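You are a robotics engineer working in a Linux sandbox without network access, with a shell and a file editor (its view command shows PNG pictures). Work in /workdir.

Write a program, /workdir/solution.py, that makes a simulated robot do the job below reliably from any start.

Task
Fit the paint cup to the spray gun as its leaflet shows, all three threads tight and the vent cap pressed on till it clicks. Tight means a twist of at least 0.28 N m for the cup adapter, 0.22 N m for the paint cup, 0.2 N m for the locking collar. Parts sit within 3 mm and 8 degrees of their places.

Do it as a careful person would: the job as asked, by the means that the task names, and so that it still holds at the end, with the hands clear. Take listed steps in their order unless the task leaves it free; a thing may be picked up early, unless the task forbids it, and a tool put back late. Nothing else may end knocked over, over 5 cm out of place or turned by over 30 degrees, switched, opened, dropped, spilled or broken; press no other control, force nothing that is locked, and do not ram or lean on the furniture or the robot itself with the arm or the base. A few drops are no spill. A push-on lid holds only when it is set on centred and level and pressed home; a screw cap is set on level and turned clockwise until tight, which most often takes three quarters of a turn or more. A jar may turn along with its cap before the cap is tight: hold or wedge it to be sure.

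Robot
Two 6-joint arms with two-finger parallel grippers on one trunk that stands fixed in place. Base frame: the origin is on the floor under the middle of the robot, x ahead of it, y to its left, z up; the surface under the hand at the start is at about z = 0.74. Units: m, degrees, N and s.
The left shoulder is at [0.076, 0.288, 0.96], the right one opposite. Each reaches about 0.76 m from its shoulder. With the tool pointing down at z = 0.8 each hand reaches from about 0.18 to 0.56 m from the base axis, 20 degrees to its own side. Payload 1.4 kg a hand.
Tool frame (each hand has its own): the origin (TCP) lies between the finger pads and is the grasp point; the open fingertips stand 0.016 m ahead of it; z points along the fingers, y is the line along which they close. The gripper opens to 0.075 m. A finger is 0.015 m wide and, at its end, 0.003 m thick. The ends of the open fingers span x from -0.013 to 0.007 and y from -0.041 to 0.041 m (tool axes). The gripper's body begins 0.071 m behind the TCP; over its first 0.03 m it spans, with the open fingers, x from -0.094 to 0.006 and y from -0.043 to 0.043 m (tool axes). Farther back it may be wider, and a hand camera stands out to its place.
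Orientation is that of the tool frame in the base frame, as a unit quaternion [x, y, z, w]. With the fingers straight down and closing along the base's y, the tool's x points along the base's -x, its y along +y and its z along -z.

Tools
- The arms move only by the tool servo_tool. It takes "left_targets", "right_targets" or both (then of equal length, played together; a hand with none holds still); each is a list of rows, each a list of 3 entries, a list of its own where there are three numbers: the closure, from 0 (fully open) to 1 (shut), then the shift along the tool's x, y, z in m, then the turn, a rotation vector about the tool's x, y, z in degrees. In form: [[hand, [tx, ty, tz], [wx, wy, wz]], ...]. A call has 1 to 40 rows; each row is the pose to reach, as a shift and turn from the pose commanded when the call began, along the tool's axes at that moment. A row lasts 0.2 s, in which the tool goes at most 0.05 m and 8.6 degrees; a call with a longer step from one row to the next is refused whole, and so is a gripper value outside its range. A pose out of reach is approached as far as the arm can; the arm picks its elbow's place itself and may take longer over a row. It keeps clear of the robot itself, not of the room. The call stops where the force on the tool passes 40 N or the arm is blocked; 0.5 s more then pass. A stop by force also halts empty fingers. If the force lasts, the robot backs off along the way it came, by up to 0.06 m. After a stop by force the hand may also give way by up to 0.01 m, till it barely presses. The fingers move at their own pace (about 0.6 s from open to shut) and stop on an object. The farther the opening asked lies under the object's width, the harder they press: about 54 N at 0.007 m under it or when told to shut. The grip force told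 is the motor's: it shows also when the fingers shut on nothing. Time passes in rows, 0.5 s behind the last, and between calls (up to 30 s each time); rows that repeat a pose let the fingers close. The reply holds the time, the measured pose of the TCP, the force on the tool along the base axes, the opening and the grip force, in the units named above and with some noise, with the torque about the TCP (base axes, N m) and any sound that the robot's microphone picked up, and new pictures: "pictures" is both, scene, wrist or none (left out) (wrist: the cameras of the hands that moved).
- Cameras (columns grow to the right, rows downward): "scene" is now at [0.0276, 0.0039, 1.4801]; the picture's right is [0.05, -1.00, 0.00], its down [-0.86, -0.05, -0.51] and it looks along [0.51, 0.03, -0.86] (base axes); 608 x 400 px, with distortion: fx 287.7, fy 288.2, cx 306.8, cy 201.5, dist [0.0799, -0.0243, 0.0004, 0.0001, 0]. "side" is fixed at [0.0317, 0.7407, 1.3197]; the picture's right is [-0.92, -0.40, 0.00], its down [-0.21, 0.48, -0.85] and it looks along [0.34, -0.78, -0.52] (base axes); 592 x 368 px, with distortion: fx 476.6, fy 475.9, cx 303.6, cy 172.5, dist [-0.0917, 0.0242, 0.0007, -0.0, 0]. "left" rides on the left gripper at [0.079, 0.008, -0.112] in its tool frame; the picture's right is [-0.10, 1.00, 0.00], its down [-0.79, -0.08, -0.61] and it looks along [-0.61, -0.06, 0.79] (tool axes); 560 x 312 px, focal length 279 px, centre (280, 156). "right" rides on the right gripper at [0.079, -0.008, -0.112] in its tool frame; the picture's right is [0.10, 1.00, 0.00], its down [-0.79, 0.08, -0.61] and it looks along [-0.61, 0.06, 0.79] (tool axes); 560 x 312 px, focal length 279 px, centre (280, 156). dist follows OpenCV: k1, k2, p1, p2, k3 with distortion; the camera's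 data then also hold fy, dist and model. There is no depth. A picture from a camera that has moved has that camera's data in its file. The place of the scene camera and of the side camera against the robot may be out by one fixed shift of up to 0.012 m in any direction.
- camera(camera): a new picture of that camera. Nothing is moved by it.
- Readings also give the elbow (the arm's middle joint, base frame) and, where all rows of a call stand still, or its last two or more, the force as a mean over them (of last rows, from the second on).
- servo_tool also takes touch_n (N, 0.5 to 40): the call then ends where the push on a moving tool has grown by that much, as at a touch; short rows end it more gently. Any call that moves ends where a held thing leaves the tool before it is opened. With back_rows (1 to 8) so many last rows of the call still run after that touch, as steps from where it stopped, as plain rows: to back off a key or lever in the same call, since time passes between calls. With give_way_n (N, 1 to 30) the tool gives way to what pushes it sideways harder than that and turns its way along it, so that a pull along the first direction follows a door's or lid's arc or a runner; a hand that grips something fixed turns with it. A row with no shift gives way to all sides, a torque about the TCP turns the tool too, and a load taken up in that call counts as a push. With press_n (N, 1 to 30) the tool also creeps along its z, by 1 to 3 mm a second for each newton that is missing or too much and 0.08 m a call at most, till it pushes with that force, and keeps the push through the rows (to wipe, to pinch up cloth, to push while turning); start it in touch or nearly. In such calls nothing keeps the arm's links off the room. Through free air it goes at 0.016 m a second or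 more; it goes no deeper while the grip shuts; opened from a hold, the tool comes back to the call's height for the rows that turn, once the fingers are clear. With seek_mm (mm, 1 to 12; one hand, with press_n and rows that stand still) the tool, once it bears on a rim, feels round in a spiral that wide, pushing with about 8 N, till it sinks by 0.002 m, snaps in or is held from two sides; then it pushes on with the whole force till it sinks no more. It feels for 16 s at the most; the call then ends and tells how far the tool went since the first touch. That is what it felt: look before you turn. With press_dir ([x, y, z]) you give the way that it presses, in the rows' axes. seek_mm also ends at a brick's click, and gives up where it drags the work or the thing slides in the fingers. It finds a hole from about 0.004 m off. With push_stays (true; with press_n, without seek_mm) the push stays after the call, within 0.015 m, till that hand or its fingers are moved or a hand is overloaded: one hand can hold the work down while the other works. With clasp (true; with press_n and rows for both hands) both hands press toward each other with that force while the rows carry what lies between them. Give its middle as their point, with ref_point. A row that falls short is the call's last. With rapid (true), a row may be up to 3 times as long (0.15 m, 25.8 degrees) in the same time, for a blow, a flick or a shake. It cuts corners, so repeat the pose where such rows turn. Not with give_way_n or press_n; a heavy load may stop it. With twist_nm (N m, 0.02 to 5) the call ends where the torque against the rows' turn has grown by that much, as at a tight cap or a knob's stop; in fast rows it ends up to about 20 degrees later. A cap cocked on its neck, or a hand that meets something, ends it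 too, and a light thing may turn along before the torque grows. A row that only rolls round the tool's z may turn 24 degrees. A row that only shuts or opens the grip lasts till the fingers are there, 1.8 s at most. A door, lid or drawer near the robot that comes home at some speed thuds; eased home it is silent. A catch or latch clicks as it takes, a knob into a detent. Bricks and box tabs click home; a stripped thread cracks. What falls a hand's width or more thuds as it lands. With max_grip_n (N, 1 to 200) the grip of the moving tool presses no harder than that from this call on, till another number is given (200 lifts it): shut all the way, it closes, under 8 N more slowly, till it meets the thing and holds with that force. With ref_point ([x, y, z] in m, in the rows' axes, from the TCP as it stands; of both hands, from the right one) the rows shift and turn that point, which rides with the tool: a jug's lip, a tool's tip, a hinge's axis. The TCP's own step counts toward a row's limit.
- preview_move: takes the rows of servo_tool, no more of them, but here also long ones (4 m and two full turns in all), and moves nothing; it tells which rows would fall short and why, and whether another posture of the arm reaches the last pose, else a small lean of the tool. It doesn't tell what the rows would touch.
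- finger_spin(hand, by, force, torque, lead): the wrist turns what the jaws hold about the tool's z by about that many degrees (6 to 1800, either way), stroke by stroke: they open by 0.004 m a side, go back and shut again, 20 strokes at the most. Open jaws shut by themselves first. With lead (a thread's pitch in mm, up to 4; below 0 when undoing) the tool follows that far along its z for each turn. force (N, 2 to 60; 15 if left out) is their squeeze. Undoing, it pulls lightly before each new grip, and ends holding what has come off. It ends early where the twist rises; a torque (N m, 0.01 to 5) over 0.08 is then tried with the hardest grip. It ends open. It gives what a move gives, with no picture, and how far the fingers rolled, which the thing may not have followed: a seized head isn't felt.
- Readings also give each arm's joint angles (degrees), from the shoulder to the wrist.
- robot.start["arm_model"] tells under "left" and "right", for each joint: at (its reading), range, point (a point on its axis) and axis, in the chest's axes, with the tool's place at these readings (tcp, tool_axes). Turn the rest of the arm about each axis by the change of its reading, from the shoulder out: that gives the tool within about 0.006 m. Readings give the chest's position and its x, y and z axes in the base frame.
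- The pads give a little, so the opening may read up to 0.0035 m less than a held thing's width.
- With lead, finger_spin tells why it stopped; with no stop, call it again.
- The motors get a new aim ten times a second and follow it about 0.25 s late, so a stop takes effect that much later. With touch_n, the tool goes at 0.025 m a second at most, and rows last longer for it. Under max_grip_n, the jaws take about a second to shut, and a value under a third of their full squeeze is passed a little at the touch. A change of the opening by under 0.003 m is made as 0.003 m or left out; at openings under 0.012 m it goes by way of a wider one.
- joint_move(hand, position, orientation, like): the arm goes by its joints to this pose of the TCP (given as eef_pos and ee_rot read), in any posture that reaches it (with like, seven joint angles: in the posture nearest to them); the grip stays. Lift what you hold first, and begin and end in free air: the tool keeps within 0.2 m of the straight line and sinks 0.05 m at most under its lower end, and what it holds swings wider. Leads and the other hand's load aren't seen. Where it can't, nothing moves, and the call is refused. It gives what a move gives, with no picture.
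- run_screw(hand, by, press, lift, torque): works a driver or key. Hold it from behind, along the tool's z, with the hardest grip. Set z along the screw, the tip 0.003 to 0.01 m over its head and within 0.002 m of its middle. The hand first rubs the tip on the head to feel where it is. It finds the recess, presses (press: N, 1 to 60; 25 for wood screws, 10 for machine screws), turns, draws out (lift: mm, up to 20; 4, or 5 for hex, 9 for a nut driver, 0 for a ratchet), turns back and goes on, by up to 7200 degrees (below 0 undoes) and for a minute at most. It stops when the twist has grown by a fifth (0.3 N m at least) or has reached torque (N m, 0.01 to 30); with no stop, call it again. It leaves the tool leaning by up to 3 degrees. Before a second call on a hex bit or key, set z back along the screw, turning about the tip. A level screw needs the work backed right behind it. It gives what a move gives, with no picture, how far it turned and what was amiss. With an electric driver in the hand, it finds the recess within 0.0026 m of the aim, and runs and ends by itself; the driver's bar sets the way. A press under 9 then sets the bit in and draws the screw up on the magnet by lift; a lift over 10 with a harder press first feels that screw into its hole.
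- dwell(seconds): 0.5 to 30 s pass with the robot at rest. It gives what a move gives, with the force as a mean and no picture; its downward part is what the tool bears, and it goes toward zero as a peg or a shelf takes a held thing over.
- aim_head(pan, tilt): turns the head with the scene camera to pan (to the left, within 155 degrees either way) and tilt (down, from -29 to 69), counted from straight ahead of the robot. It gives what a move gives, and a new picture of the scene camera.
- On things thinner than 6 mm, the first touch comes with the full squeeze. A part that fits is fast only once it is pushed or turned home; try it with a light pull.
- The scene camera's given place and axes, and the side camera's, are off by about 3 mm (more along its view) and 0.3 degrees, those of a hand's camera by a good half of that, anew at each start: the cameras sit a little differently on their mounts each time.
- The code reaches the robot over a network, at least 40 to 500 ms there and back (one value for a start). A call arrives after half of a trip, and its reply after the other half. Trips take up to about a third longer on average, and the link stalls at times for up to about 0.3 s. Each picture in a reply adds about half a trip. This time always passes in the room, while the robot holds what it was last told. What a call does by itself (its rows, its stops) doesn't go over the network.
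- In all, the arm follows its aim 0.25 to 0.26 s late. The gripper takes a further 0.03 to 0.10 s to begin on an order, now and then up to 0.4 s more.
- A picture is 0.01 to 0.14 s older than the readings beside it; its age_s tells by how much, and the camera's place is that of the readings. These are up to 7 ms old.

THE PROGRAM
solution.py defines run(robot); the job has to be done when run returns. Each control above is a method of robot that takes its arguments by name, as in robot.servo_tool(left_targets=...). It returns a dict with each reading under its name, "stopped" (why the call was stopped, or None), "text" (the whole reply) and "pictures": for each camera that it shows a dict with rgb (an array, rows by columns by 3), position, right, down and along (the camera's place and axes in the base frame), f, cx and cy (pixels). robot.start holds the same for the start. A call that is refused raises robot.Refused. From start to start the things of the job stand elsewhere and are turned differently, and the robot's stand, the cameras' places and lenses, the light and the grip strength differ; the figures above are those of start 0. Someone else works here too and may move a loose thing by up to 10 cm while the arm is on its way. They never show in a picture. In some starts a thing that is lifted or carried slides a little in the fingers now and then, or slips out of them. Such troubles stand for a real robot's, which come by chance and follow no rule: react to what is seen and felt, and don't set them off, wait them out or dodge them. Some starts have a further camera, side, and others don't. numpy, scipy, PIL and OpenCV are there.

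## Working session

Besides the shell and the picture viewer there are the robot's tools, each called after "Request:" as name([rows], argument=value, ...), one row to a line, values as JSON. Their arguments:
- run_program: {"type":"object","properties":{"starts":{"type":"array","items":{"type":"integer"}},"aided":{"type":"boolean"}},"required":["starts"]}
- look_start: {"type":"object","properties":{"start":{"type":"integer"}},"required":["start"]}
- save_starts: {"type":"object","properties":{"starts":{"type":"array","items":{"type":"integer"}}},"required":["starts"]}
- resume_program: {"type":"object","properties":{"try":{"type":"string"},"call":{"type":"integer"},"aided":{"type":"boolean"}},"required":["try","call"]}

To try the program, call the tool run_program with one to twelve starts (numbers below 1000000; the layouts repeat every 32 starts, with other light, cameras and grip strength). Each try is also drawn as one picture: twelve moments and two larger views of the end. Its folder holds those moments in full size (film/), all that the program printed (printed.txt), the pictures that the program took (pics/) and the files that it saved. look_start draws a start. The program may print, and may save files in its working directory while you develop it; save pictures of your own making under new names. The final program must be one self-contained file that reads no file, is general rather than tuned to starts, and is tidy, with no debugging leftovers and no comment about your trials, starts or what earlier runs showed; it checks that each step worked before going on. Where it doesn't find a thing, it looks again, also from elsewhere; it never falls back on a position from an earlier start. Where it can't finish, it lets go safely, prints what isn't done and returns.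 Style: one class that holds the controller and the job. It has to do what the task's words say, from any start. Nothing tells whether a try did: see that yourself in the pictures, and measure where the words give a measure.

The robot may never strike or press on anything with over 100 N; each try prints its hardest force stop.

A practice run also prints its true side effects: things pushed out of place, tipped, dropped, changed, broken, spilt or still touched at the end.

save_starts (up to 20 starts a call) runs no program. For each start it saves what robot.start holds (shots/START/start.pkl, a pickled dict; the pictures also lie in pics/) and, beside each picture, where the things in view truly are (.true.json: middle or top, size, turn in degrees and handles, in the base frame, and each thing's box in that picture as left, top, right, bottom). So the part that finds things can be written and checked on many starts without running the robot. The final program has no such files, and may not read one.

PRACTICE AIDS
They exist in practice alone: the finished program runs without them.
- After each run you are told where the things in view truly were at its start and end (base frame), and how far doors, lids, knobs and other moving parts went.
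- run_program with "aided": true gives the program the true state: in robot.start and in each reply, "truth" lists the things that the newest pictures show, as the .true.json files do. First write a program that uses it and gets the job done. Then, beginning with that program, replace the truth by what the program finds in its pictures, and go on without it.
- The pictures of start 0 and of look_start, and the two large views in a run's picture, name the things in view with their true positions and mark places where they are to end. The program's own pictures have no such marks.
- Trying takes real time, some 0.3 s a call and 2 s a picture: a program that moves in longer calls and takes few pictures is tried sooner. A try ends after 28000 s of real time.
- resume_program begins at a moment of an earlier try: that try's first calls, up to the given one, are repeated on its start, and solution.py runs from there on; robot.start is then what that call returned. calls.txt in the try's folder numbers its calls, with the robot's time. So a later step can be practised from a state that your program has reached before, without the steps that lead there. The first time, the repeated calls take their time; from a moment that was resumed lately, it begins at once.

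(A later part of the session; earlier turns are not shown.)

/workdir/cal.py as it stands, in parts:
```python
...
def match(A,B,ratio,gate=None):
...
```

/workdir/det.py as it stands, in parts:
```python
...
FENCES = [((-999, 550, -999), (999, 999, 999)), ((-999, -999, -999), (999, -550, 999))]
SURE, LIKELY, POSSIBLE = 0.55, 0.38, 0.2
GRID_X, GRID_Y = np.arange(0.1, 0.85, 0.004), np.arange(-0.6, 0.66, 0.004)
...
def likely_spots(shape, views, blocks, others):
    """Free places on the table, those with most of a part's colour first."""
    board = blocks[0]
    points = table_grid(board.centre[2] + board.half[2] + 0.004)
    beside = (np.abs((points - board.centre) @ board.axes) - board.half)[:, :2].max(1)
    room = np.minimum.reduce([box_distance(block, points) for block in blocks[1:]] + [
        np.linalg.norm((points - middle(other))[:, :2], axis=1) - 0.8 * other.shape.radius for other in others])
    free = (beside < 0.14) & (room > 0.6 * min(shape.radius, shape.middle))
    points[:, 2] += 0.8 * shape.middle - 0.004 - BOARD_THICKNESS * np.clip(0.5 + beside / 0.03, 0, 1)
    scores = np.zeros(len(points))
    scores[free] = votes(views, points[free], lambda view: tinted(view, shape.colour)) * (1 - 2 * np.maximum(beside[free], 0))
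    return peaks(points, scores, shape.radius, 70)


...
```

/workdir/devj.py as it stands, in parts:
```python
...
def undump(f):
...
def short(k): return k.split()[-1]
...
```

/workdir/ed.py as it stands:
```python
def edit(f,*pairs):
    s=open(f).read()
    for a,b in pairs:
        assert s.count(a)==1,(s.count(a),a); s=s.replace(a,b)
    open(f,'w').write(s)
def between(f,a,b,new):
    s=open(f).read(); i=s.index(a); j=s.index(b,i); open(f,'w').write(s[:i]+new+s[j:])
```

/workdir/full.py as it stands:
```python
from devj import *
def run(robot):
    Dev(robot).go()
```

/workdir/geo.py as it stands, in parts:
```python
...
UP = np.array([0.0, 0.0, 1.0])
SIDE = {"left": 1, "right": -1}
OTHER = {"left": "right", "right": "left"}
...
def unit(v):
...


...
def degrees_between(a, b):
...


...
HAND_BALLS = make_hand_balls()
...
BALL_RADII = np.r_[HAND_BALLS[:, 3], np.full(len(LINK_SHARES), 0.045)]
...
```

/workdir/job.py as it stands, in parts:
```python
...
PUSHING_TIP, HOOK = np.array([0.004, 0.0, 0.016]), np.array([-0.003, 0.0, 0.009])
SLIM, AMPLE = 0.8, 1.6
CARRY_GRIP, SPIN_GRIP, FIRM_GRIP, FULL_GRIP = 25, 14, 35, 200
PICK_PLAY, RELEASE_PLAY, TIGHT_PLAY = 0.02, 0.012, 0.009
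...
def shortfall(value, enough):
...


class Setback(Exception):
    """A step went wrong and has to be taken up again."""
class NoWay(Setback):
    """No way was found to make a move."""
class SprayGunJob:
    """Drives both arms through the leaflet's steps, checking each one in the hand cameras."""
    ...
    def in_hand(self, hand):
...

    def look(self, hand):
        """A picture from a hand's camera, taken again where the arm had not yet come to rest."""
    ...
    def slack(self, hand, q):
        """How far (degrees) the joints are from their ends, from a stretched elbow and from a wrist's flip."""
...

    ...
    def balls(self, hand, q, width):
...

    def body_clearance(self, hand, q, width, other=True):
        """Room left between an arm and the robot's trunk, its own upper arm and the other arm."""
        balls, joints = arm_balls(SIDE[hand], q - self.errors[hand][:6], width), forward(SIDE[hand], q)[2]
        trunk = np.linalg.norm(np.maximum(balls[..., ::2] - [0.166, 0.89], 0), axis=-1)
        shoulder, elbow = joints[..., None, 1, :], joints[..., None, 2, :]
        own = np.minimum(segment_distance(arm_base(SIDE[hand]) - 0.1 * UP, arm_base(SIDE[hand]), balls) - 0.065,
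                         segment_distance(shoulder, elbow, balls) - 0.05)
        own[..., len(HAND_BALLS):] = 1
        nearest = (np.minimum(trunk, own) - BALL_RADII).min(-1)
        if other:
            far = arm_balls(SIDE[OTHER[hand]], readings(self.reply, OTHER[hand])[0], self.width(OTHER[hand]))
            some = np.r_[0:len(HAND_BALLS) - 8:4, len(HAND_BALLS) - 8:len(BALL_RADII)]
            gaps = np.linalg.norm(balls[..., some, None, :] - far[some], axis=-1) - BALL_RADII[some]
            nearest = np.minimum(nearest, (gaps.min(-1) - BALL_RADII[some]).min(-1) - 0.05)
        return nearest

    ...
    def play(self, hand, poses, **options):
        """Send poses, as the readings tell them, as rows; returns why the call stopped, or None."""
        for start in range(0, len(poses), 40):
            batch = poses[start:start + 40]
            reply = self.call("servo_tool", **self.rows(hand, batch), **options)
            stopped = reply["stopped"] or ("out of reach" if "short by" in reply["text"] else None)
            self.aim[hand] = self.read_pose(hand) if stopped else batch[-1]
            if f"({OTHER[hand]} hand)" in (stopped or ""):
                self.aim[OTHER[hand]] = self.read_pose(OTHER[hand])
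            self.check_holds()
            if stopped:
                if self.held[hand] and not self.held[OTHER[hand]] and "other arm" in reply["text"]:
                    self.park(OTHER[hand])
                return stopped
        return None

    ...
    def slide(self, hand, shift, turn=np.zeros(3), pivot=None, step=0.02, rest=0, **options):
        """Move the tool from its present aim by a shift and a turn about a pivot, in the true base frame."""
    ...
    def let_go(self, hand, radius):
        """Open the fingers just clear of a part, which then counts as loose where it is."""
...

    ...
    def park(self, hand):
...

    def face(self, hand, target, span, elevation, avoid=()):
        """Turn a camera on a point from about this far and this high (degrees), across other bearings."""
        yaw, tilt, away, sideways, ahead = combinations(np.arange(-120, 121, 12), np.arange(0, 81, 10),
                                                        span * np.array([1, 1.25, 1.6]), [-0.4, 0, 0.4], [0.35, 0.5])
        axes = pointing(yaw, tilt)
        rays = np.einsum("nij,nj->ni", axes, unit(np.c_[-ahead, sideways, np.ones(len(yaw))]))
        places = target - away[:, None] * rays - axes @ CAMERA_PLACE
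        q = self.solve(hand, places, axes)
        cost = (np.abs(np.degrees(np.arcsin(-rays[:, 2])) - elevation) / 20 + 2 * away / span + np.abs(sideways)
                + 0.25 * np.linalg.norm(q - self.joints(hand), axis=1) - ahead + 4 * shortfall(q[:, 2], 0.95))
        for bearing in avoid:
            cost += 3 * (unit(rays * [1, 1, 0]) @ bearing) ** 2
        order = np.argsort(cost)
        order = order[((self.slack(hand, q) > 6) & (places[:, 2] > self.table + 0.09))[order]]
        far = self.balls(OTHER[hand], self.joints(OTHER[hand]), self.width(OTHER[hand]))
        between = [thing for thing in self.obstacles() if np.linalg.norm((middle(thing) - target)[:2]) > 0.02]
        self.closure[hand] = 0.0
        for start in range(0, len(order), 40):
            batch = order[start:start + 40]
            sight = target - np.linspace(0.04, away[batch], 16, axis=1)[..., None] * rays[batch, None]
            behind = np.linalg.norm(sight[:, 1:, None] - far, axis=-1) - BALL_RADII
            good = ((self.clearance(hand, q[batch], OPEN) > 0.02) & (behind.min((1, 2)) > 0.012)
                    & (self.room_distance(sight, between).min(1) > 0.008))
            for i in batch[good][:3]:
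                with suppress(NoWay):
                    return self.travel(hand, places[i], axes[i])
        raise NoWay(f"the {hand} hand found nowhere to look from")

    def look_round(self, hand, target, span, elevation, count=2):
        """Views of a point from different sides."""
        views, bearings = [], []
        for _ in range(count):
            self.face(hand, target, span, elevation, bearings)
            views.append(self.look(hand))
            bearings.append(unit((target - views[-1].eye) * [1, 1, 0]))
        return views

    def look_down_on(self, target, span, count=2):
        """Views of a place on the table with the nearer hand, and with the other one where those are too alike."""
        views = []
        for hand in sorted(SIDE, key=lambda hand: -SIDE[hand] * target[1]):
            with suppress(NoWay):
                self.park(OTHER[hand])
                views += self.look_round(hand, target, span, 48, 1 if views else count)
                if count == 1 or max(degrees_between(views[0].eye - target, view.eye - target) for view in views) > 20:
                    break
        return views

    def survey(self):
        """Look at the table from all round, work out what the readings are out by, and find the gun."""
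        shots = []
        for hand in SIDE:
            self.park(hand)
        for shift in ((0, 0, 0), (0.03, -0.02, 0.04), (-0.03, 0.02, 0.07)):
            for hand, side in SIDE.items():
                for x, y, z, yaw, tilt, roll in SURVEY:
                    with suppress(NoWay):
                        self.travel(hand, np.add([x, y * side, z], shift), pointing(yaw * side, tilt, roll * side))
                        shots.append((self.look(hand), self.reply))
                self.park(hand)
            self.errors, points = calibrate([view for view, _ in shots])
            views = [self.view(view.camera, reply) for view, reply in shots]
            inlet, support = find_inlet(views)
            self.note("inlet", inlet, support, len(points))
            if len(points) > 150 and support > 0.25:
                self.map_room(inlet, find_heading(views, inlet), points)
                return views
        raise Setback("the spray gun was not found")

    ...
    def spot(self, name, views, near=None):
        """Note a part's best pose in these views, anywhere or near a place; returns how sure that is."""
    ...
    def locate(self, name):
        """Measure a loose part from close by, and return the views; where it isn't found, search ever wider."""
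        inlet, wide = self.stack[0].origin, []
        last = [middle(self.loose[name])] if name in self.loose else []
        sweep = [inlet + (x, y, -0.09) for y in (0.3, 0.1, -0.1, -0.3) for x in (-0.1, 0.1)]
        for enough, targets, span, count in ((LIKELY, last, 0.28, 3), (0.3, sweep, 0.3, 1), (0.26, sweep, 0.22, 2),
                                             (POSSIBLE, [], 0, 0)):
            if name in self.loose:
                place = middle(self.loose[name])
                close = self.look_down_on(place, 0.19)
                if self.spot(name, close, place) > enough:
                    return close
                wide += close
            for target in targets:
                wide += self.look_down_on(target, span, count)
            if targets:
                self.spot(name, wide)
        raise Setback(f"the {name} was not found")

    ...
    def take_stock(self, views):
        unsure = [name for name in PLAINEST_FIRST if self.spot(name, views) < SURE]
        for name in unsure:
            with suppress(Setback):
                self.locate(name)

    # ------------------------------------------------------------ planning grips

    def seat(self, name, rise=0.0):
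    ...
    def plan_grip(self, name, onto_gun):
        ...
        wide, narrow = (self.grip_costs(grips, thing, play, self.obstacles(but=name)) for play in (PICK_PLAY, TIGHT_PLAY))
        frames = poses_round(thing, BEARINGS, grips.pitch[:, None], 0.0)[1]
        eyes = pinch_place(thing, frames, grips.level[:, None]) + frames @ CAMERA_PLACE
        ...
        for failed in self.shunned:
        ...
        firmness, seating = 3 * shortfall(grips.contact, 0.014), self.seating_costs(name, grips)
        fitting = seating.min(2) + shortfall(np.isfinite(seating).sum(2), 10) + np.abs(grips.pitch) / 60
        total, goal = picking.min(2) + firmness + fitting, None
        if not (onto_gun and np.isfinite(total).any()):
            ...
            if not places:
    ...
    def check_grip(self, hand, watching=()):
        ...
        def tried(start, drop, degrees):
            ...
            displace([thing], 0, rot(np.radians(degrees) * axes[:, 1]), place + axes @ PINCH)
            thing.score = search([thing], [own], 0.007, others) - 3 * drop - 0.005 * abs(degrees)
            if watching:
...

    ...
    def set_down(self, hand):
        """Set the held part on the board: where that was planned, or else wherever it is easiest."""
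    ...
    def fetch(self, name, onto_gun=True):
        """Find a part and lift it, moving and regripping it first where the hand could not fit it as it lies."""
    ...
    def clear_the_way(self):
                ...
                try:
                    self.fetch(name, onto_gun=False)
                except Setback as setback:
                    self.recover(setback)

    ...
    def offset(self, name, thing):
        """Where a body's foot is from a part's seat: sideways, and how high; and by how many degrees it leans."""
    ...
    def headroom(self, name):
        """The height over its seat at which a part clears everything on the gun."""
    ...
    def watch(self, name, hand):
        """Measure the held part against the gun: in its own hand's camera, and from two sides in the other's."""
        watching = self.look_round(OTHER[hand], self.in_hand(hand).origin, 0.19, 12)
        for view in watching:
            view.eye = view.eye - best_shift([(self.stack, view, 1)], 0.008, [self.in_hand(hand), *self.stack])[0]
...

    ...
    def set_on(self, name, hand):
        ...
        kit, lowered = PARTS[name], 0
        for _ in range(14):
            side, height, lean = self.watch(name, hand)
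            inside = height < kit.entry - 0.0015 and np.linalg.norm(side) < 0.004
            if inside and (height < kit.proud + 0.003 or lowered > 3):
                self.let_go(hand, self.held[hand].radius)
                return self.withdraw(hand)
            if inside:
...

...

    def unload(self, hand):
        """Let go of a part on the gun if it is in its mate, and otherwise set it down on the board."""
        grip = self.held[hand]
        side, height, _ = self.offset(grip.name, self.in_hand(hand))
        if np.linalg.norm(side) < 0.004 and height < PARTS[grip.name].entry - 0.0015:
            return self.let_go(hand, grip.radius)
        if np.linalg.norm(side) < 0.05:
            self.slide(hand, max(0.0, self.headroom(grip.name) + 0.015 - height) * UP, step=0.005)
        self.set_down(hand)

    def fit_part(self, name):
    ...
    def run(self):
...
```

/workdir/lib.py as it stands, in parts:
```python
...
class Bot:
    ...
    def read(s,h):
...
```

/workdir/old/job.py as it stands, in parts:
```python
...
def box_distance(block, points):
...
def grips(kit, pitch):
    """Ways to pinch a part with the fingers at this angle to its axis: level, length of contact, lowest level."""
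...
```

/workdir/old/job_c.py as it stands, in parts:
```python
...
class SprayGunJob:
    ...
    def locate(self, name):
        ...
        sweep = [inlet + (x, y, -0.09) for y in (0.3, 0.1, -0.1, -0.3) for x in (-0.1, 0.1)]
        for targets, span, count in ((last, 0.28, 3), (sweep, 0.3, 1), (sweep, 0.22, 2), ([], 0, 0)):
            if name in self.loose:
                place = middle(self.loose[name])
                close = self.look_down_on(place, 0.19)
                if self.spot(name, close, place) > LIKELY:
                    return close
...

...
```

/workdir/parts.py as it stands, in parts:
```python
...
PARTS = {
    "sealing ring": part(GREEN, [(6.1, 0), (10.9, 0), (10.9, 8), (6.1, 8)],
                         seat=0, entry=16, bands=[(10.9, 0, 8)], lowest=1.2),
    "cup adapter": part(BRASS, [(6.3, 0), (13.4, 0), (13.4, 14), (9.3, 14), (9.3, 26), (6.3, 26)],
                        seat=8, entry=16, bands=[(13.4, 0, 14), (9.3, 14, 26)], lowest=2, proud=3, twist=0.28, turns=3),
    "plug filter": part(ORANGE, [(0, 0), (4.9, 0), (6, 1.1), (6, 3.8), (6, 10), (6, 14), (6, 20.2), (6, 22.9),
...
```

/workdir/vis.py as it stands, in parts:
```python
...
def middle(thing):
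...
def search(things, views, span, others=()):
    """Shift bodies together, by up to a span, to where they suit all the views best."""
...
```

```bash
cd /workdir && cat > tmp/e40.py <<'E'
from ed import *
edit('job.py',
("""            gaps = np.linalg.norm(balls[..., some, None, :] - far[some], axis=-1) - BALL_RADII[some]
            nearest = np.minimum(nearest, (gaps.min(-1) - BALL_RADII[some]).min(-1) - 0.05)
""","""            radii = BALL_RADII[some] + 0.025 + 0.02 * (some == len(HAND_BALLS))
            gaps = np.linalg.norm(balls[..., some, None, :] - far[some], axis=-1) - radii
            nearest = np.minimum(nearest, (gaps.min(-1) - radii).min(-1))
"""),
('''    def face(self, hand, target, span, elevation, avoid=()):
        """Turn a camera on a point from about this far and this high (degrees), across other bearings."""''',
'''    def face(self, hand, target, span, elevation, earlier):
        """Turn a camera on a point from about this far and this high (degrees), across the earlier views."""'''),
("""        for bearing in avoid:
            cost += 3 * (unit(rays * [1, 1, 0]) @ bearing) ** 2
        order = np.argsort(cost)
        order = order[((self.slack(hand, q) > 6) & (places[:, 2] > self.table + 0.09))[order]]
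""","""        usable = (self.slack(hand, q) > 6) & (places[:, 2] > self.table + 0.09)
        for view in earlier:
            cost += 3 * (unit(rays * [1, 1, 0]) @ unit((target - view.eye) * [1, 1, 0])) ** 2
            usable &= rays @ unit(target - view.eye) < np.cos(np.radians(22))
        order = np.argsort(cost)[usable[np.argsort(cost)]]
"""),
('''    def look_round(self, hand, target, span, elevation, count=2):
        """Views of a point from different sides."""
        views, bearings = [], []
        for _ in range(count):
            self.face(hand, target, span, elevation, bearings)
            views.append(self.look(hand))
            bearings.append(unit((target - views[-1].eye) * [1, 1, 0]))
        return views

    def look_down_on(self, target, span, count=2):
        """Views of a place on the table with the nearer hand, and with the other one where those are too alike."""
        views = []
        for hand in sorted(SIDE, key=lambda hand: -SIDE[hand] * target[1]):
            with suppress(NoWay):
                self.park(OTHER[hand])
                views += self.look_round(hand, target, span, 48, 1 if views else count)
                if count == 1 or max(degrees_between(views[0].eye - target, view.eye - target) for view in views) > 20:
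                    break
        return views
''','''    def look_round(self, hands, target, span, elevation, count=2):
        """Up to so many views of a point from different sides; a second hand takes those that the first cannot."""
        views = []
        for hand in hands:
            with suppress(NoWay):
                if len(views) < count and not self.held[OTHER[hand]]:
                    self.park(OTHER[hand])
                while len(views) < count:
                    self.face(hand, target, span, elevation, views)
                    views.append(self.look(hand))
        return views

    def look_down_on(self, target, span, count=2):
        return self.look_round(sorted(SIDE, key=lambda hand: -SIDE[hand] * target[1]), target, span, 48, count)
'''),
("""        last = [middle(self.loose[name])] if name in self.loose else []
""","""        last = [np.r_[middle(self.loose[name])[:2], self.table + 0.02]] if name in self.loose else []
"""),
("""        for enough, targets, span, count in ((LIKELY, last, 0.28, 3), (0.3, sweep, 0.3, 1), (0.26, sweep, 0.22, 2),
                                             (POSSIBLE, [], 0, 0)):
""","""        for targets, span, count in ((last, 0.28, 3), (sweep, 0.3, 1), (sweep, 0.22, 2), ([], 0, 0)):
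"""),
("if self.spot(name, close, place) > enough:","if self.spot(name, close, place) > LIKELY - 0.04 * bool(wide):"),
("""        fitting = seating.min(2) + shortfall(np.isfinite(seating).sum(2), 10) + np.abs(grips.pitch) / 60
""","""        fitting = (seating.min(2) + shortfall(np.isfinite(seating).sum(2), 10) + np.abs(grips.pitch) / 60
                   + 5 * (grips.pitch < 0))
"""),
("- 3 * drop - 0.005 * abs(degrees)","- 3 * drop - 0.008 * abs(degrees)"),
("""        watching = self.look_round(OTHER[hand], self.in_hand(hand).origin, 0.19, 12)
""","""        watching = self.look_round([OTHER[hand]], self.in_hand(hand).origin, 0.19, 12)
        if len(watching) < (2 if self.held[hand].way.pitch[0] < 0 else 1):
            raise Setback(f"the {name} cannot be watched in this grip")
"""),
("""        self.park(OTHER[hand])
        views = self.look_round(hand, under.origin + 0.7 * kit.shape.high * UP, 0.19, 20)
""","""        views = self.look_round([hand, OTHER[hand]], under.origin + 0.7 * kit.shape.high * UP, 0.19, 20)
        if not views:
            raise NoWay("neither hand can look at the gun")
"""),
("""        for _ in range(14):
            try:
                self.last_grip = None
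""","""        for _ in range(14):
            if self.reply["clock"] > PATIENCE:
                break
            try:
                self.last_grip = None
"""),
("SLIM, AMPLE = 0.8, 1.6\n","SLIM, AMPLE, PATIENCE = 0.8, 1.6, 4200\n"),
)
edit('det.py',("[box_distance(block, points) for block in blocks[1:]] + [","[box_distance(block, points) for block in blocks[1:] if block.half[2] > 0.004] + ["))
E
cd /workdir && PYTHONPATH=. python tmp/e40.py && cat > q8.py <<'E'
from devj import *
import glob,sys
for d in sorted(sum((glob.glob(f'runs/{r}_start*') for r in sys.argv[1:]),[])):
    try: vs=undump(d+'/views.pkl')
    except Exception as e: print(d,'no'); continue
    g=np.array([v.T['spray gun']['centre'] for v in vs if 'spray gun' in v.T]); 
    jumps=[]
    for k in PARTS:
        p=[(v.n,np.array(v.T[k]['centre']),v.name) for v in vs if k in v.T]
        for (n0,a,_),(n1,b,nm) in zip(p,p[1:]):
            if np.linalg.norm(a-b)>0.015 and abs(a[2]-b[2])<0.012 and a[2]<0.8: jumps.append(f"{short(k)}@{n1}({short(nm or 'x')}):{np.linalg.norm(a-b)*1000:.0f}")
    print(d[5:],'gun moved %.1f'%(np.linalg.norm(g-g[0],axis=1).max()*1000),jumps,flush=True)
E
python q8.py 022 023 025
```

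```text
022_start1 gun moved 1.0 []
022_start17 gun moved 1.0 ['cup@447(cup):70']
022_start2 gun moved 4.5 []
022_start31 gun moved 0.0 []
022_start4 gun moved 2.4 []
022_start7 gun moved 1.0 []
023_start0 gun moved 1.0 ['cup@403(cup):79']
023_start12 gun moved 1.4 []
023_start15 gun moved 0.0 []
023_start18 gun moved 1.0 ['ring@80(ring):62']
023_start21 gun moved 1.0 ['strainer@869(strainer):23']
023_start23 gun moved 1.0 ['cap@1227(cap):122']
023_start26 gun moved 0.0 []
023_start29 gun moved 1.0 []
023_start31 gun moved 0.0 []
023_start4 gun moved 1.0 []
023_start5 gun moved 1.0 []
023_start9 gun moved 1.0 ['filter@317(filter):384', 'lid@645(strainer):82']
025_start225 gun moved 1.0 ['ring@65(ring):89']
025_start226 gun moved 1.0 []
025_start227 gun moved 1.0 []
025_start230 gun moved 1.0 []
025_start231 gun moved 1.0 ['cap@992(cap):122']
025_start232 gun moved 0.0 []
025_start234 gun moved 2.0 ['adapter@139(adapter):98']
025_start235 gun moved 1.0 []
025_start237 gun moved 1.0 []
025_start238 gun moved 1.4 ['strainer@483(adapter):74', 'strainer@686(adapter):22']
025_start240 gun moved 1.0 ['cup@114(adapter):99']
025_start250 gun moved 1.0 ['cap@894(cap):268']
```

```bash
cd /workdir && cat > tmp/e41.py <<'E'
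from ed import *
edit('job.py',
("> LIKELY - 0.04 * bool(wide):","> LIKELY:"),
("""                for hand in SIDE:
                    if self.held[hand]:
                        self.unload(hand)
                views =""","""                self.empty_hands()
                views ="""),
("""                try:
                    self.fetch(name, onto_gun=False)
""","""                try:
                    self.empty_hands()
                    self.fetch(name, onto_gun=False)
"""),
('''        for hand in SIDE:
            with suppress(Setback):
                if self.held[hand]:
                    self.unload(hand)
                if self.clearance''','''        with suppress(Setback):
            self.empty_hands()
        for hand in SIDE:
            with suppress(Setback):
                if self.clearance'''),
('''    def unload(self, hand):
        """Let go of a part on the gun if it is in its mate, and otherwise set it down on the board."""
        grip = self.held[hand]
        side, height, _ = self.offset(grip.name, self.in_hand(hand))
        if np.linalg.norm(side) < 0.004 and height < PARTS[grip.name].entry - 0.0015:
            return self.let_go(hand, grip.radius)
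        if np.linalg.norm(side) < 0.05:
            self.slide(hand, max(0.0, self.headroom(grip.name) + 0.015 - height) * UP, step=0.005)
        self.set_down(hand)
''','''    def empty_hands(self):
        """Let go of a held part on the gun if it is in its mate, and otherwise set it down on the board."""
        for hand, grip in [(hand, grip) for hand, grip in self.held.items() if grip]:
            side, height, _ = self.offset(grip.name, self.in_hand(hand))
            if np.linalg.norm(side) < 0.004 and height < PARTS[grip.name].entry - 0.0015:
                self.let_go(hand, grip.radius)
                continue
            if np.linalg.norm(side) < 0.05:
                self.slide(hand, max(0.0, self.headroom(grip.name) + 0.015 - height) * UP, step=0.005)
            self.set_down(hand)
'''))
edit('det.py',("0.55, 0.38, 0.2","0.55, 0.36, 0.2"))
E
PYTHONPATH=. python tmp/e41.py && grep -n "unload" job.py; export OMP_NUM_THREADS=1; (timeout 560 python t11.py 0 > tmp/c0.txt 2>&1 &  timeout 560 python t11.py 1 > tmp/c1.txt 2>&1; wait); cat tmp/c0.txt tmp/c1.txt | cut -c1-330
```

```text
100 4 [] rin l20c0/2|ada l45c0/1 [l10/170]|fil l15c0/2|cup r20c0/0 [l15/115]|lin l30c0/2|str r50c0/2|lid r50c0/2|col r35c0/1 [l25/120]|cap r45c0/2 44s
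102 6 [] rin l0c0/2|ada l0c0/1 [l0/200]|fil l10c0/1|cup l15c0/0 [l5/200]|lin l20c0/2|str r55c2/4|lid r50c0/2|col l25c0/1 [l15/135]|cap r25c0/2 43s
104 8 [] rin l0c0/2|ada l0c0/1 [l0/200]|fil l10c0/1|cup l15c0/0 [l5/200]|lin r65c1/3|str r20c0/2|lid r50c0/2|col l55c1/2 [l15/135]|cap r30c0/2 44s
106 10 [] rin l0c0/2|ada l0c0/1 [l0/200]|fil l0c0/1|cup l10c0/0 [l0/200]|lin l20c0/2|str l20c0/2|lid l50c0/2|col r60tc5/7 [l5/190]|cap l50c0/2 42s
108 12 ['liner:inf/1.3'] rin l35c0/3|ada l55c0/2 [l30/115]|fil l30c0/2|cup l35c0/1 [l30/95]|lin NOWAY|str r50c0/2|lid r50c0/2|col l45c0/1 [l35/95]|cap r50c0/2 50s
110 14 [] rin l50c0/2|ada l60c1/3 [r5/200]|fil r15c0/2|cup l25c0/0 [r10/150]|lin r25c0/2|str r20c0/2|lid r50c0/2|col r25c0/1 [r15/115]|cap r25c0/2 37s
128 0 [] rin r45c1/4|ada l20c0/1 [r10/145]|fil r20c0/2|cup l25c0/0 [r20/125]|lin l50c0/2|str l50c0/2|lid r50c0/2|col r30c0/1 [r25/115]|cap r55c1/3 32s
131 3 [] rin l-50c1/10|ada l10c0/1 [l5/200]|fil l15c0/1|cup l15c0/0 [r10/155]|lin l70c2/4|str l20c0/2|lid r50c0/2|col r25c0/1 [r20/135]|cap r25c0/2 42s
149 21 ['strainer:inf/inf'] rin l35c0/3|ada l45c0/1 [l40/110]|fil l50c0/2|cup r50c0/1 [l40/95]|lin l50c0/2|str NOWAY|lid r50c0/2|col r50c0/1 [l45/95]|cap r85c1/4 46s
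154 26 [] rin l0c0/2|ada l0c0/1 [l0/200]|fil l0c0/1|cup l55c0/1 [l0/200]|lin l25c0/2|str l15c0/2|lid r50c0/2|col r35c0/1 [l5/200]|cap r-130c7/20>L r70c0/2 58s
156 28 [] rin l-35c0/8|ada l20c0/1 [l25/130]|fil l25c0/2|cup r130c0/8>L r55c0/1 [l30/115]|lin l50c0/2|str r45c0/2|lid r50c0/2|col r45c0/1 [l35/115]|cap r45c0/2 47s
101 5 ['cup:6.6/6.6'] rin l35c0/3|ada l15c0/1 [l10/180]|fil l15c0/1|cup l105c7/16>L l55c0/1 [l20/135]|lin l30c0/2|str r55c0/2|lid r50c0/2|col l30c0/1 [l25/120]|cap l30c0/2 55s
103 7 [] rin l0c0/2|ada l0c0/1 [l0/200]|fil l0c0/1|cup l105c0/8>L l50c0/1 [l0/200]|lin l15c0/2|str r20c0/2|lid r45c0/2|col l15c0/1 [l5/200]|cap r-130c1/14>L r70c0/2 96s
105 9 ['filter:9.3/9.3'] rin l0c0/2|ada l0c0/1 [l5/200]|fil r130c9/26>L r85c3/5|cup r15c0/0 [l10/165]|lin l25c0/2|str r-45c0/8|lid r50c0/2|col r25c0/1 [l15/125]|cap r45c0/2 59s
107 11 [] rin l20c0/2|ada l20c0/1 [l25/130]|fil l25c0/2|cup r30c0/1 [l30/115]|lin r60c1/3|str r35c0/2|lid r50c0/2|col r40c0/1 [l35/110]|cap r45c0/2 32s
109 13 [] rin l0c0/2|ada l0c0/1 [l0/200]|fil l15c0/1|cup l15c0/0 [l5/200]|lin l25c0/2|str l20c0/2|lid l50c0/2|col l25c0/1 [l15/135]|cap l25c0/2 38s
111 15 [] rin r45c1/4|ada l15c0/1 [l15/150]|fil l20c0/2|cup l20c0/0 [l20/120]|lin l30c0/2|str r50c0/2|lid l50c0/2|col r55c0/1 [l30/125]|cap l50c1/3 26s
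130 2 [] rin l20c0/2|ada l15c0/1 [l15/150]|fil l20c0/2|cup r135c0/8>L r65c0/1 [l20/115]|lin l50c0/2|str r50c0/2|lid r50c0/2|col l35c0/1 [l25/110]|cap r45c0/2 56s
146 18 ['cap:3.4/1.2'] rin l35c0/3|ada l25c0/1 [l25/120]|fil l25c0/2|cup l30c0/1 [l35/125]|lin l50c0/2|str r50c0/2|lid r45c1/3|col r40c0/1 [l35/110]|cap r-35c3/13 29s
151 23 [] rin r35c0/3|ada l15c0/1 [l5/200]|fil l30c0/2|cup l20c0/0 [l15/135]|lin l25c0/2|str r50c0/2|lid r50c0/2|col l25c0/1 [l20/115]|cap r-130c1/14>L r70c0/2 60s
155 27 [] rin l0c0/2|ada l0c0/1 [l0/200]|fil l0c0/1|cup r115c1/9>L r60c0/1 [l5/200]|lin l20c0/2|str l35c0/2|lid l50c0/2|col r50c0/1 [l15/140]|cap l25c0/2 58s
```

```bash
cd /workdir && sed -i 's/+ 5 \* (grips.pitch < 0))/+ 8 * (grips.pitch < 0))/' job.py && cat > final.py <<'E'
"""Builds the tidy solution.py."""
import re, py_compile
text = open('head.txt').read()
for f in 'geo.py vis.py slf.py parts.py det.py job.py'.split():
    lines = [l for l in open(f).read().split('\n') if not re.match(r'from (geo|vis|slf|parts|det|job) import', l)
             and not re.search(r'self\.(note|show|checkpoint)\(', l)]
    text += '\n'.join(lines).strip('\n') + '\n\n\n'
text += 'def run(robot):\n    SprayGunJob(robot).run()\n'
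open('solution.py', 'w').write(text)
py_compile.compile('solution.py', doraise=True)
print(len(text.split('\n')), 'lines; longest', max(map(len, text.split('\n'))))
E
cat > head.txt <<'E'
"""Fits the paint cup to the spray gun: ring, adapter, filter, cup, liner, strainer, lid, collar and vent cap.

The hand cameras first survey the table, which also tells what the arms' readings are out by. Each part is then
found by its outline, picked up, lined up with its mate while the other hand's camera watches, and let in. Threads
are run down and tightened against the measured twist, the vent cap is pressed till it clicks, and every part is
looked at on the gun before the next one is fetched.
"""
E
python final.py && python -m pyflakes solution.py 2>&1 | head; cp job.py old/job_026.py; ./b.sh full.py
```

```text
1959 lines; longest 127
python3.13: No module named pyflakes
```

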